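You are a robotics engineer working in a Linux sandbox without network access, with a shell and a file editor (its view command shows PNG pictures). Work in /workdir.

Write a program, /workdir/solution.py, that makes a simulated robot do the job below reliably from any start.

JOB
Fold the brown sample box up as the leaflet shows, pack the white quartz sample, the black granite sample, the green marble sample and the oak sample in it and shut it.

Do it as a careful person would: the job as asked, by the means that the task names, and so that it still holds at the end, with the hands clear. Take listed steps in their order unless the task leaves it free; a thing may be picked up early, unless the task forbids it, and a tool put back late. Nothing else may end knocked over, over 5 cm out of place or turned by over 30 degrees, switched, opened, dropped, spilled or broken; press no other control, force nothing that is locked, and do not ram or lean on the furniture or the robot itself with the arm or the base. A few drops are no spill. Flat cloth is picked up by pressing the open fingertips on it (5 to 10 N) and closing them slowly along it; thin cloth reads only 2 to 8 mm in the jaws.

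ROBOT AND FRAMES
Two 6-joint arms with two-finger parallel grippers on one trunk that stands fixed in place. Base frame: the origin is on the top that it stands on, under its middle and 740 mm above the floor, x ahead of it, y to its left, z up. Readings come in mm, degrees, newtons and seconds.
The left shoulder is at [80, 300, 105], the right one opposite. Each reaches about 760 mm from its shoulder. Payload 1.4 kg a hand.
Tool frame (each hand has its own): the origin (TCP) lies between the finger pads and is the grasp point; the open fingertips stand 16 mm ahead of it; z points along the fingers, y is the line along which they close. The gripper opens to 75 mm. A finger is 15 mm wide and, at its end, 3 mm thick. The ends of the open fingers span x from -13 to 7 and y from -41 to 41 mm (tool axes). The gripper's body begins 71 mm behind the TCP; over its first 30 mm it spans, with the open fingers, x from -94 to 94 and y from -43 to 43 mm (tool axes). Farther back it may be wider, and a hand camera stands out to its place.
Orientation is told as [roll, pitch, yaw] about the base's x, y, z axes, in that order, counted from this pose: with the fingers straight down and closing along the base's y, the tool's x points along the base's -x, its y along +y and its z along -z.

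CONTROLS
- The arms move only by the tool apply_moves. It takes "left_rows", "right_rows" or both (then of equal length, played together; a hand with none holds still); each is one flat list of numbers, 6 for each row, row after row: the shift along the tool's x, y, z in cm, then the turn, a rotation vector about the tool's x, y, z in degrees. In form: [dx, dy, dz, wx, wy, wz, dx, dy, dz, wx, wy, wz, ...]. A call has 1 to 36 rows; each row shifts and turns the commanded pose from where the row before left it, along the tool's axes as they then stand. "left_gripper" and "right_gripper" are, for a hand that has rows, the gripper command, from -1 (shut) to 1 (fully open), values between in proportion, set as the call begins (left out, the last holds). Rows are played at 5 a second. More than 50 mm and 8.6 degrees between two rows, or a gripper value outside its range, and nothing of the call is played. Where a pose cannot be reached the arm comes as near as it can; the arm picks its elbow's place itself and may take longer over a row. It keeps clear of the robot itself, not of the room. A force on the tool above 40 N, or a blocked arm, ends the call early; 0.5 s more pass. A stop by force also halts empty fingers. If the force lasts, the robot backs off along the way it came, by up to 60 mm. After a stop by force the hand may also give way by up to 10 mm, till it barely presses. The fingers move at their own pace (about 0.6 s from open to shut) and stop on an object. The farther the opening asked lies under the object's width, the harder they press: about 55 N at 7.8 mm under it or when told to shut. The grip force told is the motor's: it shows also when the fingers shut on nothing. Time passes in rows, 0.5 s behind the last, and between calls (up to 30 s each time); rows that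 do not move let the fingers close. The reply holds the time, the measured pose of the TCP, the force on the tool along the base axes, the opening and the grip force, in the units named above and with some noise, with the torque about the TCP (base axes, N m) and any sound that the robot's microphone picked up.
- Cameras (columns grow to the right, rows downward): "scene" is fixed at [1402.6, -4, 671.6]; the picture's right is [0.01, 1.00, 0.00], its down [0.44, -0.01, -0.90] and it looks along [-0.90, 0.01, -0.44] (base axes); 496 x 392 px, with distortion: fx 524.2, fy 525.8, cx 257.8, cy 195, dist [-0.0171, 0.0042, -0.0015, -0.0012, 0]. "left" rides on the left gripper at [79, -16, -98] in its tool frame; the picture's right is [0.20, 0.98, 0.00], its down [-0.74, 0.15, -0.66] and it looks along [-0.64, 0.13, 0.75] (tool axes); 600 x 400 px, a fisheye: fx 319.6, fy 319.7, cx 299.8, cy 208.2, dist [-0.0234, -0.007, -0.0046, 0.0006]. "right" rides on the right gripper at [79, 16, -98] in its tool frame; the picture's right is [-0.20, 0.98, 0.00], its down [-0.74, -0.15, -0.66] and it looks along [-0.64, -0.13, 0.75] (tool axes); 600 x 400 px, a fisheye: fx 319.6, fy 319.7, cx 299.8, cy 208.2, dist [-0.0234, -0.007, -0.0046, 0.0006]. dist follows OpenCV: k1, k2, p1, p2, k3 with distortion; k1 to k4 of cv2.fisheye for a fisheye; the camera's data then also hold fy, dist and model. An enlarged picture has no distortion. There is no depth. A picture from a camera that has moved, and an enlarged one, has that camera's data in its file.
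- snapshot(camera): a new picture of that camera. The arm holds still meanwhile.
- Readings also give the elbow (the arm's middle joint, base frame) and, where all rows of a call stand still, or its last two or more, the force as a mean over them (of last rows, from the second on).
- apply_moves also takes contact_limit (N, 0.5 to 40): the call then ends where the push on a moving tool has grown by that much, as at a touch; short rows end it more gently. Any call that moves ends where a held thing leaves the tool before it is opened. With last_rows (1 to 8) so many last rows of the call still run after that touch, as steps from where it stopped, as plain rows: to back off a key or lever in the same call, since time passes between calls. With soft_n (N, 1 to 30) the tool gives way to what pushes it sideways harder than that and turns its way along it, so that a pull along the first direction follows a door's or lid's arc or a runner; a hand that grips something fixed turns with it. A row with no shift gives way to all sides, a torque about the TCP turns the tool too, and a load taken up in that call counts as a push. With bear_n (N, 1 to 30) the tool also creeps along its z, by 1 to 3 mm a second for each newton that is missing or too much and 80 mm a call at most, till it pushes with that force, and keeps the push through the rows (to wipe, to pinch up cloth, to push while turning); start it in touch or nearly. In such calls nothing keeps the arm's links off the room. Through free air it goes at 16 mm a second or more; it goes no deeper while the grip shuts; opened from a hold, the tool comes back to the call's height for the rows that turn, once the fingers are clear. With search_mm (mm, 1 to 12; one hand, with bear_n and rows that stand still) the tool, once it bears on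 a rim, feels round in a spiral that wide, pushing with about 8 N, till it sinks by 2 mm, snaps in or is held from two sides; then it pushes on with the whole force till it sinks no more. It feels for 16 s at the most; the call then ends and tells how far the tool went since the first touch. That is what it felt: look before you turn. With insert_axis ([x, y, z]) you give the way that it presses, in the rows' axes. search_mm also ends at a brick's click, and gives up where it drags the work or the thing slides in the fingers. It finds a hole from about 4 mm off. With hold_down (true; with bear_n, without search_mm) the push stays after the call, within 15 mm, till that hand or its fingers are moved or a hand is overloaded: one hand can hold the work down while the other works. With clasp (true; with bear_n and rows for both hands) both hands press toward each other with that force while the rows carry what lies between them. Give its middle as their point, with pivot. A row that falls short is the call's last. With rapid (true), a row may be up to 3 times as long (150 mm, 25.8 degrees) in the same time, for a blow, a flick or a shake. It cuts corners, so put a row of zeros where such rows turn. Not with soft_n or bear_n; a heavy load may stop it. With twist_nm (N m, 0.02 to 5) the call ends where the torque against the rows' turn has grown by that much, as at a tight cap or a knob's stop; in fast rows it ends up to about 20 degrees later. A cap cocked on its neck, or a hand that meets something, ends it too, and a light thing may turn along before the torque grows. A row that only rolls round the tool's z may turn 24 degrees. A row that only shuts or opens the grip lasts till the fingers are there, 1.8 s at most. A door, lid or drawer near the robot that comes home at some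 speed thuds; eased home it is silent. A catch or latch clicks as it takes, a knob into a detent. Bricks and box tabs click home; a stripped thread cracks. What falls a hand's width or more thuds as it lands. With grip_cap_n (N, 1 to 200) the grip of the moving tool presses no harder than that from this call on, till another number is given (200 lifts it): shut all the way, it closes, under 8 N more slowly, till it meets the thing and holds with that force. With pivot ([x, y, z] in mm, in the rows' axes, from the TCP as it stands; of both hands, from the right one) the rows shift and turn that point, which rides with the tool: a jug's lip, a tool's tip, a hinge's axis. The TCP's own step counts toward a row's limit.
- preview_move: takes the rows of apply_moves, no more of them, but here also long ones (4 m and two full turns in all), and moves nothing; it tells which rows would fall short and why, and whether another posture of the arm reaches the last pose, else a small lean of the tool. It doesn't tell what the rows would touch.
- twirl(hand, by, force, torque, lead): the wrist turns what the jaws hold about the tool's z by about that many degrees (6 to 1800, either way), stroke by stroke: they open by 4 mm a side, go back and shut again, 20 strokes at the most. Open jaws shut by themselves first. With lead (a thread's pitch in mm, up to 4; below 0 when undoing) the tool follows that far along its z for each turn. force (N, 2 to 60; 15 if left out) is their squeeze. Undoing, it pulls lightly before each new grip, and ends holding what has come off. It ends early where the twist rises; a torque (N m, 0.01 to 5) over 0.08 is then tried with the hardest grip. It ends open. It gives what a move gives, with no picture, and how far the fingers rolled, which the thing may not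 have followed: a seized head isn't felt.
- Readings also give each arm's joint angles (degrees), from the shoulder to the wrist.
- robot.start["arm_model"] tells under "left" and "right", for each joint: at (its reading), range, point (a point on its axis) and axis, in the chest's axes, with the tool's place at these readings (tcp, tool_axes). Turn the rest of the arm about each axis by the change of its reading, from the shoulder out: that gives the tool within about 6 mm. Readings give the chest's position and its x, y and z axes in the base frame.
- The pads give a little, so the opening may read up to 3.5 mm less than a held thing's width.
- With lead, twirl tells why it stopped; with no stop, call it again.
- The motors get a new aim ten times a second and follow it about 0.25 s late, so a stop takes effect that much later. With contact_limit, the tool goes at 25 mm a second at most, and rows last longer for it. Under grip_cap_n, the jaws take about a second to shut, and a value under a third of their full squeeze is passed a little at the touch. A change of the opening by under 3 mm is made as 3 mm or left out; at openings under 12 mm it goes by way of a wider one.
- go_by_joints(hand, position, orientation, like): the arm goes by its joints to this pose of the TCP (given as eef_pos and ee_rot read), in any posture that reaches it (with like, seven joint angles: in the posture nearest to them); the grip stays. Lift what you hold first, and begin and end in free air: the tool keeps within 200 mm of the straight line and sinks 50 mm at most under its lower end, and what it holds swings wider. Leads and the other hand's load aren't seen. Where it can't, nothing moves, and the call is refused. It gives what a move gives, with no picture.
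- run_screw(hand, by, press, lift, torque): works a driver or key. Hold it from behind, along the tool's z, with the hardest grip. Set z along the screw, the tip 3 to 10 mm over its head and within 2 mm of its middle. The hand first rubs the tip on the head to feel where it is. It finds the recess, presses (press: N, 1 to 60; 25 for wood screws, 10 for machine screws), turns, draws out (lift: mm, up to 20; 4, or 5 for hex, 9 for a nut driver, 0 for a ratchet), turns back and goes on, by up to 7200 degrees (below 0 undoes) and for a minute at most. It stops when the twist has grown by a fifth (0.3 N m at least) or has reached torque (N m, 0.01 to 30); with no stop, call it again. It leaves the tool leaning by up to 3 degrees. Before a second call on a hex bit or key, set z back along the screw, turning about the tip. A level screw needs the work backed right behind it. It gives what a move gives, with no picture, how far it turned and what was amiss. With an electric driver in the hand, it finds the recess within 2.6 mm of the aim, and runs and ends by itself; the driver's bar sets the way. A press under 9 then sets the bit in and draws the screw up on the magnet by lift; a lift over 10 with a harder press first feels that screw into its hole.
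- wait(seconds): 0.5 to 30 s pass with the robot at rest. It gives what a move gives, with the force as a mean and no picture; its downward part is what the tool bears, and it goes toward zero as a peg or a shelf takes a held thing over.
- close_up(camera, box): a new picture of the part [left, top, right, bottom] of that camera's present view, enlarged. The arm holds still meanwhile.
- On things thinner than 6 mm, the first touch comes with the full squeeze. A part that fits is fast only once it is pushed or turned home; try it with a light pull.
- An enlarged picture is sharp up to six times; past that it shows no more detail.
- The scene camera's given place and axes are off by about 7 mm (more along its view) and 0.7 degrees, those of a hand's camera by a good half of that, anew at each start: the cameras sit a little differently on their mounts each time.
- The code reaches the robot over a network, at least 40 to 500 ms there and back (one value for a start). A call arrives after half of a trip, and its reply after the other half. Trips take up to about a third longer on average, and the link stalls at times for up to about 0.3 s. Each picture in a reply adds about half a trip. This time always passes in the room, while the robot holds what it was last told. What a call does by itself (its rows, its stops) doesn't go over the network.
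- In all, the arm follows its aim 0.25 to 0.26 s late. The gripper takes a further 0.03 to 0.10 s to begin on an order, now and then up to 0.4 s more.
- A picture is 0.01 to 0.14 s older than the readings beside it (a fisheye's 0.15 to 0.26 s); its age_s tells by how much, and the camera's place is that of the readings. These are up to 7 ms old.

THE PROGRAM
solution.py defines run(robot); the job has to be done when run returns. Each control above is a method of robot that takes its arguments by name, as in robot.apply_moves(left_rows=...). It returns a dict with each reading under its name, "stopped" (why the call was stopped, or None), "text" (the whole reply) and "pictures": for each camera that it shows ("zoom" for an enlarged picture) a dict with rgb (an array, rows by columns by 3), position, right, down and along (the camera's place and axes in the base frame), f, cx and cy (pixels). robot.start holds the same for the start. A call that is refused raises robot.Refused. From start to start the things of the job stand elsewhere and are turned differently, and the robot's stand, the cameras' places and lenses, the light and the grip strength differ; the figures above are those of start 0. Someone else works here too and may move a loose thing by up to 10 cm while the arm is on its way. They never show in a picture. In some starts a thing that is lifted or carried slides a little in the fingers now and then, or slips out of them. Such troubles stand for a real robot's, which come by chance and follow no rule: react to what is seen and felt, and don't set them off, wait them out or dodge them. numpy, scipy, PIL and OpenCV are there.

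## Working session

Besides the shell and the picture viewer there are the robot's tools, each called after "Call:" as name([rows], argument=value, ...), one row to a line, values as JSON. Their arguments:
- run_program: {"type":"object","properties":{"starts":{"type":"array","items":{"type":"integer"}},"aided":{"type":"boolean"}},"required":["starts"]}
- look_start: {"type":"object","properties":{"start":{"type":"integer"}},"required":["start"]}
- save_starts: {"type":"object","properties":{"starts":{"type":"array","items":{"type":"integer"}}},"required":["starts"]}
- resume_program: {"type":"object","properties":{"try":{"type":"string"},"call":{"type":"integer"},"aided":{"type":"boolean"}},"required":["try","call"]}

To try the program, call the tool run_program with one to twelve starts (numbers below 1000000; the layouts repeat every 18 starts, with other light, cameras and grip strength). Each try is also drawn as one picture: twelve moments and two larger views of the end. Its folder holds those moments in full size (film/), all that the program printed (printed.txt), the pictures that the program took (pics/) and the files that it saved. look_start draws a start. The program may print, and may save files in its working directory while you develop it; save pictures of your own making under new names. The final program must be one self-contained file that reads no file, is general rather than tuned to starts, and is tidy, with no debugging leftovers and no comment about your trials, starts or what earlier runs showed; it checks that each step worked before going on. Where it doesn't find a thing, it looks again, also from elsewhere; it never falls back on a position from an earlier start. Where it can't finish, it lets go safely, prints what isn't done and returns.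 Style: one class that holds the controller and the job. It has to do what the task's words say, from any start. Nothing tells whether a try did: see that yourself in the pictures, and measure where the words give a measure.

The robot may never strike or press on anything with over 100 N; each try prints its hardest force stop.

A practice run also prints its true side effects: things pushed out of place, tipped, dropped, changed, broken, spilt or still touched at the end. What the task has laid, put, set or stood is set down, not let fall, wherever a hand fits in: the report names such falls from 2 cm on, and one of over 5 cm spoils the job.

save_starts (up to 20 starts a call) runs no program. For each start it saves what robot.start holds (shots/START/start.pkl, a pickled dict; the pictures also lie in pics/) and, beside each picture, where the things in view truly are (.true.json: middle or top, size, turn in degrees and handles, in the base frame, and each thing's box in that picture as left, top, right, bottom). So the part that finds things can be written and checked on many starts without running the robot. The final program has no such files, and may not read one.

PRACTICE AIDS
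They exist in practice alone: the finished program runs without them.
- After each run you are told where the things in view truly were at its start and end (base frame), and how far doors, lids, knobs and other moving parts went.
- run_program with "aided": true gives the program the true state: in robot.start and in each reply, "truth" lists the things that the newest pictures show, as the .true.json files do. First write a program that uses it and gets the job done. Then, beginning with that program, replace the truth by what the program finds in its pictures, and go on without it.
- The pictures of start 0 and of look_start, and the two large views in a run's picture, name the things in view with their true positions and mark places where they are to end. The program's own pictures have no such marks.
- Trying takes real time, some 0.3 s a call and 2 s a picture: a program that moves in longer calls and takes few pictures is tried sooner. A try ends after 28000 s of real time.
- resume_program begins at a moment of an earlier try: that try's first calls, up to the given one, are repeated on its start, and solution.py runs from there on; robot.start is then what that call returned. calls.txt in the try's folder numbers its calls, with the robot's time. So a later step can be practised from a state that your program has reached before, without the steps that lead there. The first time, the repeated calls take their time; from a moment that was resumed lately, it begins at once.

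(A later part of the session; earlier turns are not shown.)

```bash
cd /workdir && cat src/f_plan.py src/h_job.py
```

```text
    # -------------------------------------------------------------------------------- finding room

    def in_room(self, aim):
        return carried(aim, *frame_of(self.place))

    def gap_to_things(self, middles):
        """An arm's least gap to the robot and to what stands on the table, but for the box."""
        tips = middles[..., FIRST_FINGER:FIRST_FINGER + 2, :]
        gaps = [gap_to_robot(middles), gap_to_table(middles), np.where(tips[..., 2] < 16, looked_up(self.to_void, tips), 999).min(-1)]
        for field, height in ((self.to_thing, LOW_THINGS), (self.to_tall, TALL_THINGS)):
            aside, above = looked_up(field, middles[..., 2:, :]), middles[..., 2:, 2] - height
            gaps.append((np.hypot(aside.clip(0), above.clip(0)) + np.maximum(aside, above).clip(max=0) - RADII[2:]).min(-1))
        return np.min(gaps, 0)

    def gap_round_box(self, places, angles, clear_to):
        """The box's least gap, at each of these places, to things, to the table's edge and to the robot's mounts."""
        flat, points = card_points(angles)
        axes, origin = frame_of(places)
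        placed = origin[:, None] + points @ np.swapaxes(axes, 1, 2)
        borne = length(flat[:, :2] - [0, 10]) < 120
        high = placed[:, (flat[:, 1] < clear_to) | (points[:, 2] > 5), None, :2]
        return np.min([np.where(points[:, 2] < LOW_THINGS + 20, looked_up(self.to_thing, placed), looked_up(self.to_tall, placed)).min(1),
                       looked_up(self.to_void, placed[:, borne]).min(1),
                       (length(high - MOUNTS[:, :2]) - MOUNTS[:, 2]).min((1, 2), initial=999)], 0)

    def ways_to(self, hand, goal):
        """Joint paths [way, step, joint] from a hand's aim to a goal, what each costs, and the arm's balls."""
        first, last, rest = (joints_for(hand, aim) for aim in (self.aim[hand], goal, REST[hand]))
        middle, swing = (first + last) / 2, np.arange(6) == 0
        paths, costs = [], []
        for via, rise in product((middle, np.where(swing, first, last), np.where(swing, last, first), rest), (0, 7, 15, 26, 40)):
            lift = np.array([0, -rise, 0, 0, 0, 0])
            corners = np.array([first, first + lift, via + lift, last + lift, last])
            covered = np.r_[0, np.cumsum(length(np.diff(corners, axis=0)) + 1e-3)]
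            paths.append(np.stack([np.interp(np.linspace(0, covered[-1], 121), covered, joint) for joint in corners.T], 1))
            costs.append(covered[-1] / 50)
        paths = np.array(paths)
        middles = balls(hand, paths[:, ::4], max(self.jaws(hand), goal.jaws))
        axes, origin = frame_of(self.place)
        gaps = np.minimum(self.gap_to_things(middles), gap_to_box((middles - origin) @ axes, RADII, self.angles))
        tips = middles[:, :, FIRST_FINGER]
        wanted = np.min([gaps[:, end] + length(tips - tips[:, end]) / 5 for end in ([0], [-1])], 0).clip(max=22)
        return paths, np.array(costs) + (wanted - gaps).max(1).clip(0), middles

    def travel(self, goals):
        """Takes hands through free air to their aims, by the shortest of some ways that keep clear of everything.
        Tells whether there was one."""
        options, goals = {}, {hand: goal for hand, goal in goals.items() if length(goal.tip - self.aim[hand].tip) > .1}
        if not goals:
            return True
        for hand in HANDS:
            if hand in goals:
                options[hand] = self.ways_to(hand, goals[hand])
            else:
                options[hand] = None, np.zeros(1), bulk(hand, self.aim[hand])[2][None, None]
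        (_, left_costs, left), (_, right_costs, right) = options.values()
        gaps = np.array([gap_between_arms(way, right) for way in left])
        wanted = np.minimum(gaps[0, 0, [0, -1]].min() - 1, 15)
        costs = left_costs[:, None] + right_costs + 4 * (wanted - gaps.min(-1)).clip(0)
        if not costs.min() < 45:
            return False
        chosen = dict(zip(HANDS, np.unravel_index(costs.argmin(), costs.shape)))
        poses = {hand: forward(hand, options[hand][0][chosen[hand]]) for hand in goals}
        rows = np.max([np.maximum(length(np.diff(tips, axis=0)) / 42, length(turn_of(np.swapaxes(axes[1:], 1, 2) @ axes[:-1])) / 7)
                       for tips, axes in poses.values()], 0).cumsum()
        picks = np.searchsorted(rows, np.linspace(0, rows[-1], 2 + int(rows[-1]))[1:-1]).tolist() + [119]
        self.move({hand: [Aim(tips[k + 1], axes[k + 1], goals[hand].jaws) for k in picks[:-1]] + [goals[hand]]
                   for hand, (tips, axes) in poses.items()}, mm=50, still=2)
        return True

    def go_to(self, goals):
        """Takes hands to their aims. One that has none, and does not hold the box, goes to its rest."""
        rests = {hand: REST[hand]._replace(jaws=self.aim[hand].jaws) for hand in HANDS if not self.holding or hand == self.worker}
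        if not self.travel({**rests, **goals}):
            for hand in 2 * list(rests):
                self.travel({hand: rests[hand]})
            if not self.travel(goals):
                raise RuntimeError('there is no free way for the hands')

    def rehearse(self, step, angles):
        """The aims [style, aim] that a step's manoeuvre would go through, and the ways to hold the box for it."""
        present, self.angles, aims = self.angles, angles, {}
        for hand, styles in step.styles.items():
            ways = []
            for style in styles:
                self.rehearsal = []
                step.script(*style)
                ways.append(stacked(self.rehearsal))
            aims[hand] = stacked(ways)
        self.angles, self.rehearsal = present, None
        return Plan(step, angles, aims, step.holds and step.holds(angles))

    def room_of(self, hand, ways, place):
        """The room that a hand has along each of these ways in the box's frame, and its balls as asked for."""
        ways = carried(ways, *frame_of(place))
        room = 3 * spare(joints_for(hand, ways)).min(-1)
        near = np.flatnonzero(room > -15)
        reach, standing, asked = bulk(hand, picked(ways, near))
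        room[near] = np.min([3 * reach, self.gap_to_things(standing), gap_to_robot(asked) + 5], 0).min(-1, initial=AMPLE)
        return room, dict(zip(near, np.stack([standing, asked], 1)))

    def choose(self, plan, place):
        """The hand, the style and the hold that leave the most room for a step with the box at this place."""
        best = Choice(-15., None, None, None, None)
        for hand, aims in plan.aims.items():
            rooms, bulks = self.room_of(hand, aims, place)
            if plan.holds and rooms.max() > best.room:
                push = max(aims.push[0] * [1, 1, 0], key=length)
                holds = bearing(plan.holds, push)
                hold_rooms, hold_bulks = self.room_of(OTHER[hand], holds, place)
            for style in np.argsort(-rooms)[:3]:
                room, hold = rooms[style], None
                if plan.holds and room > best.room:
                    good = np.flatnonzero(hold_rooms > max(best.room, min(room, hold_rooms.max()) - 20))
                    if not len(good):
                        continue
                    held = np.array([hold_bulks[index][:, -1:] for index in good])
                    close = np.argsort(length(bulks[style][1, :, FIRST_HAND] - held[:, 1, 0, FIRST_HAND].mean(0)))[:12:2]
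                    gaps = np.minimum(gap_between_arms(bulks[style][:, close], held).min((1, 2)), hold_rooms[good])
                    hold = good[gaps.argmax()]
                    room = min(room, gaps.max(), gap_between_arms(bulks[style], hold_bulks[hold][:, -1:]).min())
                if room > best.room:
                    best = Choice(room, hand, plan.step.styles[hand][style], picked(aims, style), plan.holds and picked(plan.holds, hold))
        return best

    def reach_at(self, places, plan, moments=6):
        """A quick upper bound of the room that a step has at each of these places."""
        axes, origin = frame_of(places[:, None])
        best = np.full(len(places), -99.)
        for hand, aims in plan.aims.items():
            for style in range(len(aims.tip)):
                rooms = np.full(len(places), AMPLE)
                for moment in np.linspace(0, aims.tip.shape[1] - 1, moments).astype(int):
                    left = rooms > best.clip(0)
                    aim = carried(picked(aims, (style, moment)), axes[left, 0], origin[left, 0])
                    rooms[left] = np.minimum(rooms[left], 3 * spare(joints_for(hand, aim)))
                best = np.maximum(best, np.where(rooms > 0, rooms, -99))
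        return best

    def moving_plan(self, goal):
        if self.angles['front wall'] > 80:
            script, styles = self.carry, list(product((1, -1), (0, 20, 35, 50)))
        else:
            script, styles = self.drag, list(product((0, 170), range(0, 360, 45), (5, 25)))
        step = Step('move the box', partial(script, goal), {hand: styles for hand in HANDS}, None, {}, -999)
        return self.rehearse(step, self.angles)

    def slides_freely(self, goal):
        gaps = self.gap_round_box(self.place + shift_to(goal, self.place) * np.linspace(0, 1, 25)[:, None], self.angles, -999)
        return gaps.min() > min(gaps[0] - 6, 0)

    def steps_to_places(self):
        """For each place, how many steps of the grid the box has to be slid to get there."""
        free = self.gap_round_box(PLACES.reshape(-1, 3), self.angles, -999).reshape(PLACES.shape[:3]) > 7
        free[free] = self.reach_at(PLACES[free], self.moving_plan(self.place), 1) > 15
        steps = np.where(free, apart(PLACES, self.place) / 20, 999)
        seeds = [index for index in np.argsort(steps, None)[:60] if self.slides_freely(PLACES.reshape(-1, 3)[index])]
        steps.flat[np.setdiff1d(np.arange(steps.size), seeds)] = 999
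        stride = length(np.indices((3, 3, 3)).T - 1.)
        for _ in range(70):
            steps = np.where(free, ndimage.grey_erosion(np.pad(steps, [(0, 0), (0, 0), (1, 1)], 'wrap'), structure=-stride)[..., 1:-1], 999)
        return steps

    def find_place(self, plans):
        """A place for the box that serves the first of these steps, and as many of those after it as can be."""
        steps, shortlists = self.steps_to_places(), []
        kept, bounds = np.flatnonzero(steps < 999), AMPLE
        places = PLACES.reshape(-1, 3)
        for plan in plans:
            bounds = np.minimum(bounds, self.gap_round_box(places[kept], plan.angles, plan.step.clear_to))
            kept, bounds = kept[bounds > 0], bounds[bounds > 0]
            bounds = np.minimum(bounds, self.reach_at(places[kept], plan))
            kept, bounds = kept[bounds > 0], bounds[bounds > 0]
            if not len(kept):
                break
            shortlists.append((places[kept], bounds, 2 * len(shortlists) - steps.flat[kept] / 8))
        best, found = -99, None
        for count, (places, bounds, merits) in reversed(list(enumerate(shortlists, 1))):
            order, hopes = list(plans[:count]), bounds.clip(max=ENOUGH + 4) + merits
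            for _ in range(150 if count > 1 else 400):
                hopes[bounds.clip(max=ENOUGH) + merits < best + .5] = -99
                index = hopes.argmax()
                if hopes[index] <= -99:
                    break
                room, least = min(bounds[index], ENOUGH), max(best - merits[index], LEAST)
                for turn, plan in enumerate(order):
                    room = min(room, self.choose(plan, places[index]).room)
                    if room <= least:
                        order.insert(0, order.pop(turn))
                        break
                else:
                    best, found = room + merits[index], places[index]
                hopes -= (ENOUGH - room) / 2 * np.exp(-(apart(places, places[index]) / 50) ** 2)
                hopes[index] = -99
        if found is None:
            raise RuntimeError(f'there is no room to {plans[0].step.words}')
        return found

    def move_toward(self, goal):
        """A plan that slides the box to a goal, or as far along the way there as one grip allows."""
        steps, way = self.steps_to_places(), [goal]
        while True:
            gaps = apart(PLACES, way[-1])
            before = np.where(gaps < 36, steps + .99 * gaps / 20, 999)
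            before[gaps < 1] = 999
            if before.min() >= min(steps[gaps < 1].min() + .01, 999):
                break
            way.append(PLACES.reshape(-1, 3)[before.argmin()])
        for least in (ENOUGH, LEAST):
            for stop in way:
                if apart(stop, self.place) > min(30, apart(goal, self.place) - 1) and self.slides_freely(stop):
                    plan = self.moving_plan(stop)
                    if self.choose(plan, self.place).room >= least:
                        return plan
        raise RuntimeError('no hand can move the box')

    # -------------------------------------------------------------------------------- the steps

    def folding_steps(self, angles):
        def both(*choices):
            return {hand: list(product(*choices)) for hand in HANDS}

        flips = both((1, -1))
        for sign, name in NAME.items():
            yield Step(f'fold the {name} side up', partial(self.fold_side, sign), flips,
                       partial(presses, [(-25 * sign, 0)], 15), {f'{name} side': (77, 66)}, 130)
        for (sign, name), (end, which) in product(NAME.items(), END.items()):
            yield Step(f'fold the {name} {which} ear in', partial(self.fold_ear, sign, end), flips,
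                       partial(presses, [(-35 * sign, -20 * end)], 12), {f'{name} {which} ear': (78, 62) if end < 0 else (95, 84)}, 130)
        on_floor = partial(presses, [(0, 25)], 15)
        yield Step('fold the front wall up', self.raise_front, flips, on_floor, {'front wall': (45, 25)}, 130)
        yield Step('lock the front wall', self.lock_front, flips, on_floor, LOCKED, 130)
        on_floor, rolls = partial(presses, [(0, -40), (0, -5)], 12), []
        for sign, name in NAME.items():
            rolls.append(Step(f'bend the {name} wing', partial(self.roll_wing, sign), both((0, 15, 30)), on_floor, {f'{name} lid wing': (70, 55)}))
        rolls.append(Step('bend the flap', self.roll_flap, both((1, -1), (0, 20)), on_floor, {'lid flap': (58, 40), 'back wall': (22, -9)}))
        if not all(is_done(step, angles) for step in rolls):
            yield Step('fold the back wall up', self.raise_back, both((1, -1), (20, 35, 50)), None, {'back wall': (38, 25)})
        yield from rolls
        for sign, name in NAME.items():
            yield Step(f'set the {name} wing', partial(self.press_wing, sign), both((0, 90, 180, 270), (0, 15, 25)),
                       lambda angles, sign=sign: presses([(-40 * sign, 112)], 12, {**angles, 'back wall': 0, 'lid': 0}),
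                       {f'{name} lid wing': (98, 88), 'back wall': (15, -9)})

    def grip_on(self, name, hand, lean):
        """The best grip on a sample with this hand, for putting it down at this lean, and the room that it has."""
        x, y, yaw = self.samples[name]
        turns = list(product((0, 12), yaw + np.arange(0, 360, 90)))
        grips = [Aim(np.array([x, y, TRAY_FLOOR + GRIP_HEIGHT]), tool(turn, lean + more, turn + 180), 62.) for more, turn in turns]
        rooms = self.room_of(hand, stacked([stacked([raised(grip, 40), raised(grip, 70)]) for grip in grips]), ZERO)[0]
        reach, middles, _ = bulk(hand, stacked(grips))
        others = np.array([(*place[:2], TRAY_FLOOR) for other, place in self.samples.items() if other != name] + [999 * UP])
        rooms = np.min([rooms, 3 * reach, gap_to_robot(middles), 2 * gap_between(middles, RADII, others, np.full(len(others), 26)) + 5], 0)
        best = np.argmax(rooms.clip(max=ENOUGH) + rooms / 10 - np.array(turns)[:, 0] / 2)
        return rooms[best], grips[best]

    def packing_steps(self, angles):
        for name in [name for name in SLOTS if name not in self.packed]:
            styles = {}
            for hand, lean in product(HANDS, PICK_LEANS):
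                if self.grip_on(name, hand, lean)[0] > LEAST:
                    for heading in (0, 90, 180, 270):
                        if clear_of_box(Aim(np.array([*SLOTS[name], CARD + GRIP_HEIGHT]), tool(heading, lean, heading + 180), 54.), angles) > 1:
                            styles.setdefault(hand, []).append((heading, lean))
            if not styles:
                raise RuntimeError(f'no hand reaches the {name} sample')
            yield Step(f'pack the {name} sample', partial(self.put_in, SLOTS[name]), styles, None, {}, 999, name)

    def shutting_steps(self, angles):
        styles = [(heading, to, 90 + to) for heading in range(0, 360, 45) for to in (-60, -90, -120)]
        ajar = {**angles, 'back wall': 90, 'lid': 70, 'lid flap': 100}
        step = Step('shut the lid', self.shut_lid, {'left': styles}, None, {'back wall': (90, 80), 'lid': (88, 80), 'lid flap': (90, -9)})
        gaps = clear_of_box(self.rehearse(step, ajar).aims['left'], ajar)[:, 3]
        styles = [style for style, gap in zip(styles, gaps) if gap > 0]
        yield step._replace(styles={hand: styles for hand in HANDS}, holds=lid_lifts)
        yield Step('press the lid home', self.press_lid, {hand: [(1,), (-1,)] for hand in HANDS}, None, {'lid': (90, 88)})

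    def plans_left(self):
        """The steps still to do, each planned for the angles that those before it will leave."""
        angles = self.angles
        for steps in (self.folding_steps, self.packing_steps, self.shutting_steps):
            for step in steps(angles):
                if step.sample or not is_done(step, angles):
                    yield self.rehearse(step, angles)
                    angles = after(step, angles)

    # -------------------------------------------------------------------------------- the job

    def get_ready(self):
        """Draws the hands in, and finds the box, the samples and what else is on the table."""
        self.lenses = {camera: self.shot_of(camera, picture) for camera, picture in self.reading['pictures'].items()}
        for hand in HANDS:
            self.resync(hand)
        self.move({hand: [drawn_in(hand, SIDE[hand] * azimuth_of(self.aim[hand].tip - FOOT[hand]))] for hand in HANDS})
        shots = [self.lenses[hand] for hand in HANDS] + self.survey()
        self.map_table(shots)
        self.find_box(shots)
        self.map_table(shots + self.find_samples(list(SLOTS)))

    def make_room(self, plan):
        """Slides the box to where the hands can do this step, unless they can where it is."""
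        goal = None
        for _ in range(10):
            if min(self.choose(plan, self.place).room, self.gap_round_box(self.place[None], plan.angles, plan.step.clear_to)[0]) >= LEAST:
                if goal is None or apart(goal, self.place) < 25:
                    return
            if goal is None:
                plans = list(self.plans_left())
                goal = self.find_place([later for later in plans if later.step.clear_to == plan.step.clear_to])
            self.carry_out(self.move_toward(goal))
            self.inspect([])
        raise RuntimeError('the box does not get to its place')

    def box_has_stayed(self, *cameras):
        place = self.place
        self.track([self.snap(camera) for camera in cameras])
        return apart(self.place, place) < 15

    def fetch(self, name, hand, lean):
        """Picks a sample up, after a look at it from just above."""
        for _ in range(3):
            grip = self.grip_on(name, hand, lean)[1]
            self.go_to({hand: raised(grip, 70)})
            blocks = self.blocks_in(self.snap(hand), grip.tip, 24)
            if not blocks or not looks_like(blocks[0][1], name, self.packed):
                self.find_samples([name for name in SLOTS if name not in self.packed])
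                raise RuntimeError(f'the {name} sample is not where it was')
            self.samples[name] = blocks[0][0]
            grip, hover = self.grip_on(name, hand, lean)[1], grip
            if length(grip.tip - hover.tip) < 10 and length(turn_of(grip.axes.T @ hover.axes)) < 20:
                break
        self.move({hand: [raised(grip, 30), raised(grip, 10), grip]}, mm=15)
        self.move({hand: [grip._replace(jaws=0.)]}, still=4)
        self.carrying = name
        self.move({hand: [raised(grip, 62)._replace(jaws=0.)]}, mm=20)
        if abs(self.jaws(hand) - SAMPLE) > 5:
            raise RuntimeError(f'the {name} sample is not in the hand')

    def carry_out(self, plan):
        """Does a step with the hands that have the most room for it. They look before they touch the box."""
        choice = self.choose(plan, self.place)
        if not choice.hand:
            raise RuntimeError(f'there is no room to {plan.step.words}')
        self.worker, self.level, helper = choice.hand, 0., OTHER[choice.hand]
        if plan.step.sample:
            self.fetch(plan.step.sample, self.worker, choice.style[1])
        if choice.hold:
            hold = [picked(choice.hold, index) for index in range(len(choice.hold.tip))]
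            self.go_to({helper: self.in_room(hold[0])})
            if not self.box_has_stayed('scene', helper):
                raise RuntimeError('the box has been moved')
            self.move({helper: [self.in_room(aim) for aim in hold[1:]]}, mm=20)
            self.holding = self.aim[helper]
            if plan.step.holds is lid_lifts:
                self.angles = {**self.angles, 'back wall': 90, 'lid': 70}
        self.go_to({self.worker: self.in_room(picked(choice.aims, 0))})
        if not self.box_has_stayed('scene', self.worker):
            raise RuntimeError('the box has been moved')
        plan.step.script(*choice.style)
        if self.holding:
            hold, self.holding = self.holding, None
            self.move({helper: [raised(hold, 0), raised(hold, 80 - hold.tip[2])]})

    def back_off(self):
        """After a mishap: eases the hands, frees them from the card and takes them up."""
        self.holding, eased = None, {hand: Aim(*self.pose(hand), self.aim[hand].jaws) for hand in HANDS}
        low = {hand: aim if self.carrying else aim._replace(jaws=max(aim.jaws, 24)) for hand, aim in eased.items() if aim.tip[2] < 150}
        for hand, aim in low.items():
            with suppress(RuntimeError):
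                self.move({hand: [aim]}, still=2)
                self.move({hand: [raised(drawn_back(aim, 25), 10), raised(drawn_back(aim, 40), max(20, 60 - aim.tip[2]))]}, mm=15)

    def attempt(self, plan):
        step, before = plan.step, self.angles
        try:
            self.make_room(plan)
            self.carry_out(plan)
        except RuntimeError as trouble:
            print(f'Trying to {step.words}: {trouble}.')
            self.back_off()
        else:
            self.angles = after(step, self.angles)
        self.inspect([name for name, (_, least) in step.result.items() if least > 0])
        if step.sample:
            self.check_packed(step.sample)
        elif not is_done(step, self.angles) and len(step.result) > 1:
            self.angles = {**before, **{name: self.angles[name] for name, (_, least) in step.result.items() if least > 0}}
            self.inspect(list(step.result))

    def check_packed(self, name):
        self.carrying = None
        self.packed.append(name)
        del self.samples[name]

    def run(self):
        tries, words = Counter(), 'find the box and the samples'
        try:
            self.get_ready()
            while plan := next(self.plans_left(), None):
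                words = plan.step.words
                tries[words] += 1
                if tries[words] > 4:
                    raise RuntimeError('it has been tried four times')
                self.attempt(plan)
        except (RuntimeError, self.robot.Refused) as trouble:
            print(f'Not done: could not {words} or go on from there, since {trouble}.')
            self.back_off()
        with suppress(RuntimeError):
            self.go_to({})


def run(robot):
    BoxPacker(robot).run()
```

```bash
cd /workdir && cat src/c_pictures.py
```

```text
# ------------------------------------------------------------------------------------ pictures

# A picture with its camera's name and joint angles, the camera's place and axes as seen from the fingertips,
# its edge maps, sharp and softened, and which of its pixels are clear of the robot.
Shot = namedtuple('Shot', 'camera picture joints eye axes edges soft clear')
# Points on straight lines: their ways along them, and whether the line is a dark one or a step in colour.
Lines = namedtuple('Lines', 'points ways dark')
Fit = namedtuple('Fit', 'score match shown state certainty')
DIRECTIONS = np.arange(0, 180, 15)
MATCH = .2                                                    # the least share of its lines that a picture of the box shows
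FINGER = np.array([(14, -4, 4), (14, 7, 4), (-12, -4, 4), (14, -4, -70), (14, 28, -62), (-95, -4, -62), (-95, 15, -62)])

# What is tracked, as one vector: the errors of both arms' joints and of the scene camera, the box's place,
# its creases' angles, and an error of the camera that holds for one picture only.
ERRORS = {'left': slice(0, 6), 'right': slice(6, 12), 'scene': slice(12, 18)}
PLACE, ANGLES, JOLT = slice(18, 21), slice(21, 21 + len(CREASES)), slice(-6, None)
FIRST_DOUBTS = np.r_[[1.5, 1, 1, 1.5, 2, 2.5] * 2, 7, 7, 7, .7, .7, .7, 15, 15, 4, [.3] * len(CREASES), .7, .7, .7, .3, .3, .3]


def pixels(picture, rays):
    """Where rays, given along the camera's right, down and view, meet its picture."""
    x, y, z = np.moveaxis(rays, -1, 0)
    scale = 1 / np.maximum(z, 1)
    if picture.get('model') == 'fisheye':
        off = np.hypot(x, y) + 1e-9
        angle = np.minimum(np.arctan2(off, z), 1.4)
        scale = angle * np.polyval([*picture['dist'][::-1], 1], angle ** 2) / off
    return np.stack([picture['cx'] + picture['f'] * scale * x, picture['cy'] + picture.get('fy', picture['f']) * scale * y], -1)


def cells_of(image, spots):
    """The rows and columns of an image that lie nearest to these pixels."""
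    return (spots[..., 1] + .5).clip(0, image.shape[-2] - 1).astype(int), (spots[..., 0] + .5).clip(0, image.shape[-1] - 1).astype(int)


def direction_across(ways):
    return np.round(azimuth_of(ways) / 15 + 6).astype(int) % len(DIRECTIONS)


def edge_maps(rgb):
    """How strongly [kind, direction, row, column] a picture shows a step in colour (0) and a dark line (1)."""
    red, green, blue = np.log(np.moveaxis(rgb, -1, 0) + np.float32(12))
    tones = np.dstack([(red + green + blue) / 3, 1.25 * (red - blue), 4 * (green - .7 * red - .3 * blue)])
    y, x = np.mgrid[-9:10, -9:10]
    maps = np.zeros((2, len(DIRECTIONS), *red.shape), np.uint8)
    for index, (c, s) in enumerate(zip(*cos_sin(DIRECTIONS))):
        off, fade = x * c + y * s, np.exp(-(y * c - x * s) ** 2 / 24.5)
        step, bell = off * np.exp(-off ** 2 / 2.4) * fade, np.exp(-off ** 2 / 6.5) * fade
        line = bell * (off ** 2 - np.average(off ** 2, weights=bell))
        strength = np.stack([length(cv2.filter2D(tones, -1, step / abs(step).sum())) / .045,
                             cv2.filter2D(tones[..., 0], -1, line / abs(line).sum()).clip(0) / .0175])
        maps[:, index] = 255 * (strength / (strength + 1)) ** 2
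    return maps


def tints(picture):
    """For each pixel, on a log scale: its brightness, its red over blue and its red over green."""
    red, green, blue = np.log(np.moveaxis(cv2.GaussianBlur(picture['rgb'], (0, 0), 1.5), -1, 0) + np.float32(12))
    return np.stack([(red + green + blue) / 3, red - blue, red - green])


def sample_colours(bright, yellow, red):
    """Which pixels have the colour of each sample, in the order of SLOTS."""
    return np.array([(bright > 5.05) & (abs(yellow) < .33), bright < 4.15,
                     (red < .05) & (yellow > .1) & (bright < 5.35), (yellow > .75) & (bright > 4.4)])


def looks_like(shares, name, packed):
    """Whether a block with these shares of each colour can be this sample."""
    shares = {other: share for other, share in zip(SLOTS, shares) if other not in packed}
    return max(shares.values()) <= max(shares[name], .2)


def woody(warmth, yellow, red):
    """Which pixels show wood or card, by their warmth against that of the best lit wood."""
    return ((warmth > -.14) | (yellow > .62) & (warmth > -.6)) & (red < .45)


def softened(maps, reach, around):
    """Edge maps that forgive a miss of `reach` cells, less what the grain shows in the cells around."""
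    disc = cv2.getStructuringElement(cv2.MORPH_ELLIPSE, (2 * reach + 1,) * 2)
    soft = np.array([[cv2.GaussianBlur(cv2.dilate(part, disc), (0, 0), reach) for part in kind] for kind in maps], np.float32) / 255
    return soft - ndimage.uniform_filter(soft, (1, 1, around, around)) - .02


def along_outline(corners, step):
    """Points spread along an outline's longer sides, and their ways."""
    corners = np.array([(x, y, 0.) for x, y in corners])
    for start, way in zip(corners, np.roll(corners, -1, 0) - corners):
        count = round(length(way) / step)
        for part in (np.arange(count) + .5) / max(count, 1):
            yield start + part * way, way / length(way)


def flat_lines():
    """The edges, creases and slots of the flat blank on both of its faces, and the panel that each point is on."""
    def on_crease(point, name):
        return name != 'floor' and abs((point[:2] - PANELS[name].crease) @ PANELS[name].outward[:2]) < .1

    rows = [((sign * x, -69.3, CARD), EX, True, 0) for sign in NAME for x in (31, 42, 53)]
    for index, (name, panel) in enumerate(PANELS.items()):
        for point, way in along_outline(panel.outline, 9):
            if not any(on_crease(point, child) for child in CREASES if PANELS[child].parent == name):
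                rows += [(point + height * UP, way, on_crease(point, name), index) for height in (0, CARD)]
    *lines, owners = map(np.array, zip(*rows))
    return Lines(*lines), owners


FLAT_LINES, OWNERS = flat_lines()
BOUNDS = np.array([(np.min(panel.outline, 0), np.max(panel.outline, 0)) for panel in PANELS.values()])


def box_lines(angles, eye):
    """The card's lines in the box's frame, and which of them an eye sees there."""
    axes, shifts = map(np.array, zip(*folded(angles).values()))
    points, ways = dot(axes[OWNERS], FLAT_LINES.points[:, None]) + shifts[OWNERS], dot(axes[OWNERS], FLAT_LINES.ways[:, None])
    flat = np.array([0] + [angles[name] for name in CREASES])[OWNERS] < 25
    lines = Lines(points, ways, FLAT_LINES.dark & flat)
    if eye is None:
        return lines, None
    starts, ends = (points - shifts[:, None]) @ axes, (eye - shifts[:, None]) @ axes
    share = (CARD / 2 - starts[..., 2]) / (ends - starts + 1e-9)[..., 2]
    met = (starts + share[..., None] * (ends - starts))[..., :2]
    hidden = (share > 0) & (share < 1) & (met > BOUNDS[:, :1] - .1).all(-1) & (met < BOUNDS[:, 1:] + .1).all(-1)
    return lines, ~hidden.any(0)


def mount_error(shots, jaws):
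    """The shift of a hand's camera that puts the open fingertips where these pictures show them."""
    shot, grey = shots[0], np.max([shot.picture['rgb'] for shot in shots], 0).mean(-1)

    def spots(points, shift=ZERO):
        return pixels(shot.picture, (points - shot.eye - shift) @ shot.axes)

    tips, shown = np.array([(10, side * (jaws / 2 + 1.5), .5) for side in (-1, 1)]), []
    for tip in tips:
        patch = tip + np.arange(-36, 26, .25)[:, None, None] * UP + np.arange(-18, 18, .25)[:, None] * EY
        view = ndimage.gaussian_filter(ndimage.map_coordinates(grey, spots(patch).T[::-1], order=1).T, 1)
        finger, behind = np.percentile(view[:20], 8), np.median(view[-40:])
        labels = ndimage.label(view < (finger + behind) / 2)[0]
        part = labels == np.bincount(labels[:5].ravel(), labels[:5].ravel() > 0).argmax()
        end = np.flatnonzero(part.sum(1) >= 6).max(initial=0)
        if behind < 1.7 * finger or not 40 < end < len(view) - 8 or part[end - 12].sum() > 40:
            return None
        shown.append(spots(patch[end, part[end - 5]].mean(0)))
    return optimize.least_squares(lambda shift: np.r_[(spots(tips, shift) - shown).ravel() / .6, shift / 3], ZERO).x


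def sample_lines():
    corners = mirrored([(SAMPLE / 2, -SAMPLE / 2), (SAMPLE / 2, SAMPLE / 2)])
    rows = [(point + (TRAY_FLOOR + height) * UP, way, False) for point, way in along_outline(corners, 9) for height in (0, SAMPLE_HEIGHT)]
    return Lines(*map(np.array, zip(*rows)))


def square_grid(middle, count, cell):
    steps = cell * np.arange(-count, count + 1)
    return np.stack(np.meshgrid(middle[0] + steps, middle[1] + steps, 0., indexing='ij'), -1)[:, :, 0]


def peaks_of(merits, places, count, spacing):
    """The indices of the highest merits whose places lie well apart."""
    merits, peaks = merits.copy(), []
    for _ in range(count):
        peaks.append(np.unravel_index(merits.argmax(), merits.shape))
        merits[spacing(places, places[peaks[-1]]) < 1] = -np.inf
    return peaks


def viewpoints(hand, target):
    """Aims from which a hand's camera shows a point above its fingers."""
    axes = np.array([tool(heading, lean, azimuth_of(FOOT[hand] - target)) for heading in range(0, 360, 30) for lean in (0, 15, 30)])
    return stacked([Aim(target - turn @ [82 - .34 * far, -16 * SIDE[hand], .94 * far - 114], turn, 75.) for turn in axes for far in (215, 265)])
```

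```bash
cd /workdir && cat src/e_see.py
```

```text
    # -------------------------------------------------------------------------------- seeing

    def state(self):
        return np.r_[(*self.offset.values(), self.place, [self.angles[name] for name in CREASES], np.zeros(6))]

    def camera(self, shot, state=None):
        """The true place and axes of the camera that took a picture."""
        state = self.state() if state is None else state
        errors, jolt = state[ERRORS[shot.camera]], state[JOLT]
        if shot.camera == 'scene':
            return shot.eye + errors[:3], turn_by(errors[3:]) @ shot.axes
        tip, axes = forward(shot.camera, shot.joints + errors)
        axes = turn_by(jolt[3:]) @ axes
        return tip + jolt[:3] + axes @ (shot.eye + self.mount[shot.camera]), axes @ shot.axes

    def spots(self, shot, points, state=None):
        eye, axes = self.camera(shot, state)
        return pixels(shot.picture, (points - eye) @ axes)

    def shot_of(self, camera, picture):
        tip, axes = self.read(camera) if camera in HANDS else (ZERO, np.eye(3))
        edges = edge_maps(picture['rgb'])
        shot = Shot(camera, picture, inverse(camera, tip, axes) if camera in HANDS else None, (picture['position'] - tip) @ axes,
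                    axes.T @ np.stack([picture[key] for key in ('right', 'down', 'along')], 1),
                    edges, softened(edges, 2, 41).astype(np.float16), np.zeros(edges.shape[2:], np.uint8))
        shot.clear[4:-4, 4:-4] = 1
        if camera in HANDS:
            cv2.circle(shot.clear, (round(picture['cx']), round(picture['cy'])), 400, 0, 160)
            shot.clear[335:] = 0
            for side in (1, -1):
                corners = (FINGER + self.jaws(camera) / 2 * EY) * [1, side, 1]
                cv2.fillConvexPoly(shot.clear, cv2.convexHull(pixels(picture, (corners - shot.eye) @ shot.axes).astype(np.int32)), 0)
        eye, axes = self.camera(shot)
        for hand in set(HANDS) - {camera}:
            rays = (balls(hand, self.joints(hand), self.jaws(hand)) - eye) @ axes
            for ray, radius in zip(rays, RADII):
                if ray[2] > .3 * length(ray):
                    cv2.circle(shot.clear, pixels(picture, ray).astype(int).tolist(), int(picture['f'] * (radius + 5) / length(ray)), 0, -1)
        return shot

    def snap(self, camera, points=None):
        """A new picture. That of the scene camera is enlarged on these points, or on the box."""
        if camera in HANDS:
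            return self.shot_of(camera, self.call('snapshot', camera=camera)['pictures'][camera])
        spots = self.spots(self.lenses[camera], self.in_room(Aim(card_points(self.angles)[1], np.eye(3))).tip if points is None else points)
        size = self.lenses[camera].clear.shape[::-1]
        box = np.r_[(spots.min(0) - 12).clip(0, np.subtract(size, 40)), (spots.max(0) + 12).clip(40, size)]
        return self.shot_of(camera, self.call('close_up', camera=camera, box=box.tolist())['pictures']['zoom'])

    def sighting(self, shot, state):
        """The card's lines as a picture should show them, and how much each point counts."""
        axes, origin = frame_of(state[PLACE])
        lines, seen = box_lines(dict(zip(CREASES, state[ANGLES])), (self.camera(shot, state)[0] - origin) @ axes)
        spots, ahead = self.spots(shot, np.stack([lines.points, lines.points + lines.ways]) @ axes.T + origin, state)
        return Lines(spots, ahead - spots, lines.dark), seen * shot.clear[cells_of(shot.clear, spots)] * length(ahead - spots).clip(max=1)

    def slopes(self, shot, state):
        """How the pixels of the card's lines move with each tracked number: [point, 2, number]."""
        def spots(state):
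            axes, origin = frame_of(state[PLACE])
            return self.spots(shot, box_lines(dict(zip(CREASES, state[ANGLES])), None)[0].points @ axes.T + origin, state)

        return np.stack([spots(state + .01 * unit) for unit in np.eye(len(state))], -1) / .01 - spots(state)[..., None] / .01

    def snapped(self, shot, state, slopes, reaches):
        """Draws the card's lines onto the edges nearby. Gives the state, how well it matches and what the picture tells."""
        start, prior = self.state(), np.linalg.inv(self.doubts)
        for reach in reaches:
            lines, weights = self.sighting(shot, state)
            used, offs = weights > 0, np.arange(-reach, reach + .1, .5)
            normals = (lines.ways[:, ::-1] * [-1, 1] / (length(lines.ways)[:, None] + 1e-9))[used]
            probes = lines.points[used, None] + normals[:, None] * offs[:, None]
            layers = (lines.dark * len(DIRECTIONS) + direction_across(lines.ways))[used, None] + 0 * offs
            found = ndimage.map_coordinates(shot.edges.reshape(-1, *shot.clear.shape), [layers, probes[..., 1], probes[..., 0]], float, 1)
            found *= shot.clear[cells_of(shot.clear, probes)] / 255
            best = (found * np.exp(-(offs / reach) ** 2 / 2.9)).argmax(1)
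            strength = found[np.arange(len(best)), best] * (abs(offs[best]) < reach) * weights[used]
            rows, step = dot(np.swapaxes(slopes[used], 1, 2), normals[:, None]), 0 * state
            for _ in range(4):
                trust = strength / (1 + ((offs[best] - rows @ step) / max(1, reach / 4)) ** 2) ** 1.5 / 4
                told = rows.T * trust @ rows
                step = np.linalg.solve(told + prior, rows.T @ (trust * offs[best]) + prior @ (start - state))
            state = state + step
        matched = strength @ np.exp(-(offs[best] - rows @ step) ** 2 / 2)
        return Fit(matched - (state - start) @ prior @ (state - start) / 2, matched / (weights.sum() + 10), weights.sum(), state, told + prior)

    def aligned(self, shot):
        """The best fit of the box to a picture, sought among all states that the present doubts allow."""
        state = self.state()
        slopes, (lines, weights) = self.slopes(shot, state), self.sighting(shot, state)
        used = weights > 0
        guesses = np.random.default_rng(0).multivariate_normal(0 * state, 1.2 * self.doubts, 4000, method='cholesky')
        cells = cells_of(shot.clear, lines.points[used] + np.moveaxis(slopes[used] @ guesses.T, -1, 0))
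        scores = shot.soft[(1 * lines.dark[used], direction_across(lines.ways[used]), *cells)] * shot.clear[cells] @ weights[used]
        starts = [state, *(state + guesses[np.argsort(-scores)[:6]])]
        state = max((self.snapped(shot, start, slopes, (9, 6, 4)) for start in starts), key=lambda fit: fit.score).state
        return self.snapped(shot, state, self.slopes(shot, state), (4, 3, 3))

    def take_in(self, fit):
        self.offset = {camera: fit.state[part] for camera, part in ERRORS.items()}
        self.place, self.angles = fit.state[PLACE], dict(zip(CREASES, fit.state[ANGLES]))
        self.doubts[:-6, :-6] = np.linalg.inv(fit.certainty)[:-6, :-6]

    def outline_scores(self, shot, lines, middle, count, cell, yaws):
        """How well level lines match a picture [yaw, x, y], with their frame at each cell of a square around `middle`."""
        rim = int(length(lines.points[:, :2]).max() / cell) + 1
        grid = square_grid(middle, count + rim, cell)
        edges = np.array([[cv2.dilate(part, np.ones((3, 3))) for part in kind] for kind in shot.edges])
        scores, heights = np.zeros((len(yaws), 2 * count + 1, 2 * count + 1), np.float32), np.round(lines.points[:, 2] / 8)
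        for height in np.unique(heights):
            level = Lines(*(field[heights == height] for field in lines))
            spots, along_x, along_y = self.spots(shot, grid + level.points[:, 2].mean() * UP + np.array([ZERO, EX, EY])[:, None, None])
            ways = np.array([c * (along_x - spots) + s * (along_y - spots) for c, s in zip(*cos_sin(DIRECTIONS))])
            cells = cells_of(shot.clear, spots)
            maps = softened(edges[(slice(None), direction_across(ways), *cells)], 1, int(105 / cell)) * shot.clear[cells] * length(ways).clip(max=1).astype(np.float32)
            for score, yaw in zip(scores, yaws):
                corners = np.round(level.points @ turn_by(yaw * UP).T / cell).astype(int) + rim
                directions = np.round((azimuth_of(level.ways) + yaw) / 15).astype(int) % len(DIRECTIONS)
                for (x, y, _), direction, dark in zip(corners, directions, level.dark):
                    score += maps[int(dark), direction, x:x + 2 * count + 1, y:y + 2 * count + 1]
        return scores

    def blocks_in(self, shot, middle, reach):
        """The blocks of a sample's size that a picture shows near a point: their places and their shares of each colour."""
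        yaws, count = np.arange(0, 90, 3.), int(reach / 2)
        grid, scores = square_grid(middle, count, 2), self.outline_scores(shot, sample_lines(), middle, count, 2, yaws)
        cells = cells_of(shot.clear, self.spots(shot, square_grid(middle, count + 9, 2) + (TRAY_FLOOR + SAMPLE_HEIGHT) * UP))
        colours = (sample_colours(*tints(shot.picture)) * shot.clear)[(slice(None), *cells)]
        shares = ndimage.uniform_filter(1. * colours, (1, 19, 19))[:, 9:-9, 9:-9]
        merits = scores.max(0) * shares.sum(0).clip(0, .7) ** .5
        return [(np.array([*grid[cell][:2], yaws[scores[(slice(None), *cell)].argmax()]]), shares[(slice(None), *cell)])
                for cell in peaks_of(merits, grid, 6, lambda a, b: length(a - b) / SAMPLE) if merits[cell] > 3.5]

    def map_table(self, shots):
        """Maps what stands on the table and where it ends. What no picture shows is kept off as a low thing."""
        views = []
        for hand in HANDS:
            own = [(shot, cells_of(shot.clear, self.spots(shot, CELLS))) for shot in shots if shot.camera == hand]
            bright, yellow, red = np.stack([tints(shot.picture)[(slice(None), *cells)] for shot, cells in own], 1)
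            far = np.array([np.where(shot.clear[cells], length(CELLS - self.camera(shot)[0]), 999) for shot, cells in own])
            views.append([far, bright + yellow - np.percentile((bright + yellow)[far < 750], 90), yellow, red])
        far, warmth, yellow, red = np.concatenate(views, 1)
        shown, patch = far < 750, np.ones((3, 3))
        other = np.array([ndimage.binary_dilation(ndimage.binary_opening(part, patch)) for part in shown & ~woody(warmth, yellow, red)])
        table = ndimage.binary_opening((shown & ~other).any(0), patch)
        table |= (length(CELLS[..., None, :2] - MOUNTS[:, :2]) < MOUNTS[:, 2] + 25).any(-1)
        blue = np.take_along_axis(shown & (yellow < .12) & (warmth < -.45), far.argmin(0)[None], 0)[0]
        self.tray = ndimage.binary_fill_holes(ndimage.binary_closing(ndimage.binary_opening(blue, patch[:2, :2]), patch, 3))
        dark = shown.any(0) & ~(shown & ((warmth > -.42) | (red > .45))).any(0)
        void = ndimage.binary_dilation(ndimage.binary_opening(dark & ~self.tray, patch, 3), patch, 2) & ~table
        tall = ndimage.binary_opening(shown.any(0) & ~table & ~void & ~self.tray, patch)
        self.to_void, self.to_tall = distances_to(void), distances_to(tall)
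        self.to_thing = distances_to(ndimage.binary_opening(~table & ~void, patch) | self.tray)

    # -------------------------------------------------------------------------------- looking

    def doubt(self, part, by):
        index = np.arange(len(self.doubts))[part]
        self.doubts[index, index] += np.square(by)

    def worth(self, shot, creases):
        """How much a picture tells of the box's place, and of the angles of these creases."""
        state, bent_state = self.state(), self.state()
        bent_state[ANGLES] += 4 * np.isin(CREASES, creases)
        lines, weights = self.sighting(shot, state)
        (x, y), (along_x, along_y) = (self.sighting(shot, bent_state)[0].points - lines.points).T, lines.ways.T
        return np.sqrt(weights.sum()) + 2 * np.sqrt(weights @ abs(x * along_y - y * along_x).clip(max=3))

    def view(self, target, creases=None, hands=HANDS, shunned=()):
        """Takes a picture of a point (of the box, if creases are given), from elsewhere than the shunned ones."""
        options, (axes, origin) = [], frame_of(self.place)
        for hand in hands:
            aims = viewpoints(hand, target)
            joints = joints_for(hand, aims)
            middles = balls(hand, joints, 75.)
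            rooms = np.min([3 * spare(joints), self.gap_to_things(middles), gap_to_box((middles - origin) @ axes, RADII, self.angles),
                            gap_between_arms(middles, bulk(OTHER[hand], REST[OTHER[hand]])[1]), np.full(len(joints), 30)], 0)
            for index in np.flatnonzero(rooms > ENOUGH):
                shot = self.lenses[hand]._replace(joints=joints[index] - self.offset[hand])
                eye = self.camera(shot)[0]
                merit = 30 * (eye - target)[2] / length(eye - target) if creases is None else self.worth(shot, creases)
                merit += min([length(eye - self.camera(old)[0]) for old in shunned] + [160]) / 8 + rooms[index] / 3
                options.append((merit - length(joints[index] - self.joints(hand)) / 50, hand, picked(aims, index)))
        if not options:
            raise RuntimeError('no camera gets a view')
        _, hand, aim = max(options, key=lambda option: option[0])
        self.go_to({hand: aim})
        return self.snap(hand)

    def view_box(self, creases=(), **options):
        wanted = np.isin(list(PANELS), creases)[OWNERS]
        points = box_lines(self.angles, None)[0].points
        target = .7 * points[wanted].mean(0) + .3 * points.mean(0) if wanted.any() else points.mean(0) / 2
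        return self.view(self.in_room(Aim(target, np.eye(3))).tip, creases, **options)

    def follow(self, shots):
        """Corrects what is tracked by the pictures that match it, and gives their fits."""
        fits = []
        for shot in shots:
            self.doubt(ERRORS[shot.camera], .1 * (shot.camera in HANDS))
            fits.append(self.aligned(shot))
            if fits[-1].match > MATCH:
                self.take_in(fits[-1])
        return fits

    def locate_box(self, shots, middle, reach):
        """The likeliest places of the box around a point."""
        yaws, count = np.arange(-180, 180, 3.), int(reach / 5)
        lines, seen = box_lines(self.angles, 999 * UP)
        lines, scores = Lines(*(field[seen & (abs(lines.ways[:, 2]) < .15)] for field in lines)), 0
        for shot in shots:
            bright, yellow, red = tints(shot.picture)
            wood = cv2.morphologyEx(np.uint8(woody(bright + yellow - 5.7, yellow, red)), cv2.MORPH_CLOSE, np.ones((9, 9)))
            found = self.outline_scores(shot._replace(clear=shot.clear * cv2.erode(wood, np.ones((9, 9)))), lines, middle, count, 5, yaws)
            scores = scores + ndimage.maximum_filter(found, (3, 9, 9), mode='wrap').clip(0) ** 2 + found / 10
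        places = square_grid(middle, count, 5) + yaws[:, None, None, None] * UP
        return [places[index] for index in peaks_of(scores, places, 4, lambda a, b: apart(a, b) / 60)]

    def settle_on(self, guesses, shots):
        """Takes the guess at the box's place that fits the pictures best, and tells whether it fits them well."""
        offset, angles, doubts, outcomes = self.offset, self.angles, self.doubts, []
        for guess in guesses:
            self.offset, self.place, self.angles, self.doubts = offset, guess, angles, doubts.copy()
            self.doubt(PLACE, FIRST_DOUBTS[PLACE])
            fits = [fit for fit in self.follow(shots) if fit.match > MATCH]
            outcomes.append((sum(fit.score for fit in fits), len(fits), self.offset, self.place, self.angles, self.doubts))
        _, count, self.offset, self.place, self.angles, self.doubts = max(outcomes, key=lambda outcome: outcome[0])
        if count <= len(shots) / 2:
            self.offset, self.angles, self.doubts = offset, angles, doubts
        return count > len(shots) / 2

    def survey(self):
        """Pictures of the table all round, from the hands held high and from the scene camera."""
        shots = []
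        for swings in ((0, 0), (-45, 15), (-85, 25), (25, -85), (15, -45)):
            self.go_to({hand: drawn_in(hand, swing) for hand, swing in zip(HANDS, swings)})
            shots += [self.snap(hand) for hand, swing in zip(HANDS, swings) if swing <= 0]
        self.go_to({})
        return shots + [self.snap('scene', np.array([(0, 300, 0), (0, -480, 0), (300, -480, 0), (560, -100, 0), (560, 200, 0)]))]

    def find_box(self, shots):
        """Finds the box from these pictures and from nearer ones, which it adds to them."""
        for turn in range(3):
            guesses, views = self.locate_box(shots[-12:], (250, 0), 400), []
            self.place = guesses[turn]
            for hand in ('left', 'left', 'right', 'right'):
                with suppress(RuntimeError):
                    views.append(self.view_box(hands=[hand], shunned=views))
            shots += views
            for hand in HANDS:
                error = mount_error([shot for shot in shots if shot.camera == hand], self.robot.start[f'{hand}_opening'])
                self.mount[hand] = self.mount[hand] if error is None else error
            if self.settle_on(guesses, views + [self.snap('scene')]):
                return
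        raise RuntimeError('the box is not to be seen')

    def measure(self, creases, shots):
        """Finds the angles of these creases, each by trying them all. Tells whether the pictures leave no doubt."""
        jolts, sure = [fit.state[JOLT] for fit in self.follow(shots)], True
        for name in creases:
            angles, scores = np.arange(-9, 140, 3.), []
            for self.angles[name] in angles:
                scores.append(0.)
                for shot, jolt in zip(shots, jolts):
                    lines, weights = self.sighting(shot, np.r_[self.state()[:-6], jolt])
                    scores[-1] += shot.soft[(1 * lines.dark, direction_across(lines.ways), *cells_of(shot.clear, lines.points))] @ weights
            self.angles[name] = angles[np.argmax(scores)]
            sure &= max(scores) > np.max(scores, where=abs(angles - self.angles[name]) > 15, initial=-99) + 2
            self.doubt(ANGLES.start + CREASES.index(name), 3)
        return sure

    def track(self, shots):
        """Follows the box in these pictures. Where they do not show it as they should, it is sought around its place."""
        fits = [fit for fit in self.follow(shots) if fit.shown > 40]
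        if fits and min(fit.match for fit in fits) < MATCH:
            shots = shots + [self.snap('scene', self.place * [1, 1, 0] + 380 * toward(np.arange(0, 360, 45)))]
            self.settle_on([self.place] + self.locate_box(shots, self.place, 130), shots)

    def inspect(self, creases):
        """Measures where the box is and how these creases stand."""
        self.doubt(PLACE, (3, 3, 2))
        self.doubt([ANGLES.start + CREASES.index(name) for name in creases], 6)
        self.angles, shots = dict(self.angles), []
        for turn in range(3):
            shots.append(self.view_box(creases, shunned=shots[1:]))
            if not turn:
                shots.insert(0, self.snap('scene'))
                self.track(shots)
            if self.measure(creases, shots):
                break

    def find_samples(self, names):
        """Finds these samples. Polished stone can glare white, so it looks from more sides till each shows its own colour."""
        known = [self.samples[name] for name in names if name in self.samples]
        middle, blocks, shots = np.mean(known, 0) * [1, 1, 0] if known else self.tray_middle(), [], []
        for turn in range(6):
            target = middle + 20 * UP + (turn > 2) * 110 * toward(120 * turn)
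            with suppress(RuntimeError):
                shots.append(self.view(target, shunned=shots))
                for place, shares in self.blocks_in(shots[-1], target, 170):
                    same = [block for block in blocks if length((block[0] - place)[:2]) < 30]
                    if same:
                        same[0][1][:] = min(same[0][1][0], shares[0]), *np.maximum(same[0][1], shares)[1:]
                    elif gap_to_box(((place * [1, 1, 0] - frame_of(self.place)[1]) @ frame_of(self.place)[0])[None], 0, self.angles) > 20:
                        blocks.append((place, shares))
            if len(blocks) >= len(names):
                shares = np.array([block[1] for block in blocks]).T[[list(SLOTS).index(name) for name in names]]
                rows, columns = optimize.linear_sum_assignment(np.sqrt(shares.clip(0)), True)
                if shares[rows, columns].min() > .2:
                    self.samples.update({name: blocks[column][0] for name, column in zip(names, columns)})
                    return shots
        raise RuntimeError('a sample is not to be seen')

    def tray_middle(self):
        labels = ndimage.label(self.tray & (length(CELLS - [200, 0, 0]) < 560))[0]
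        if not labels.any():
            raise RuntimeError('the tray is not to be seen')
        return CELLS[labels == 1 + np.bincount(labels.ravel())[1:].argmax()].mean(0)
```

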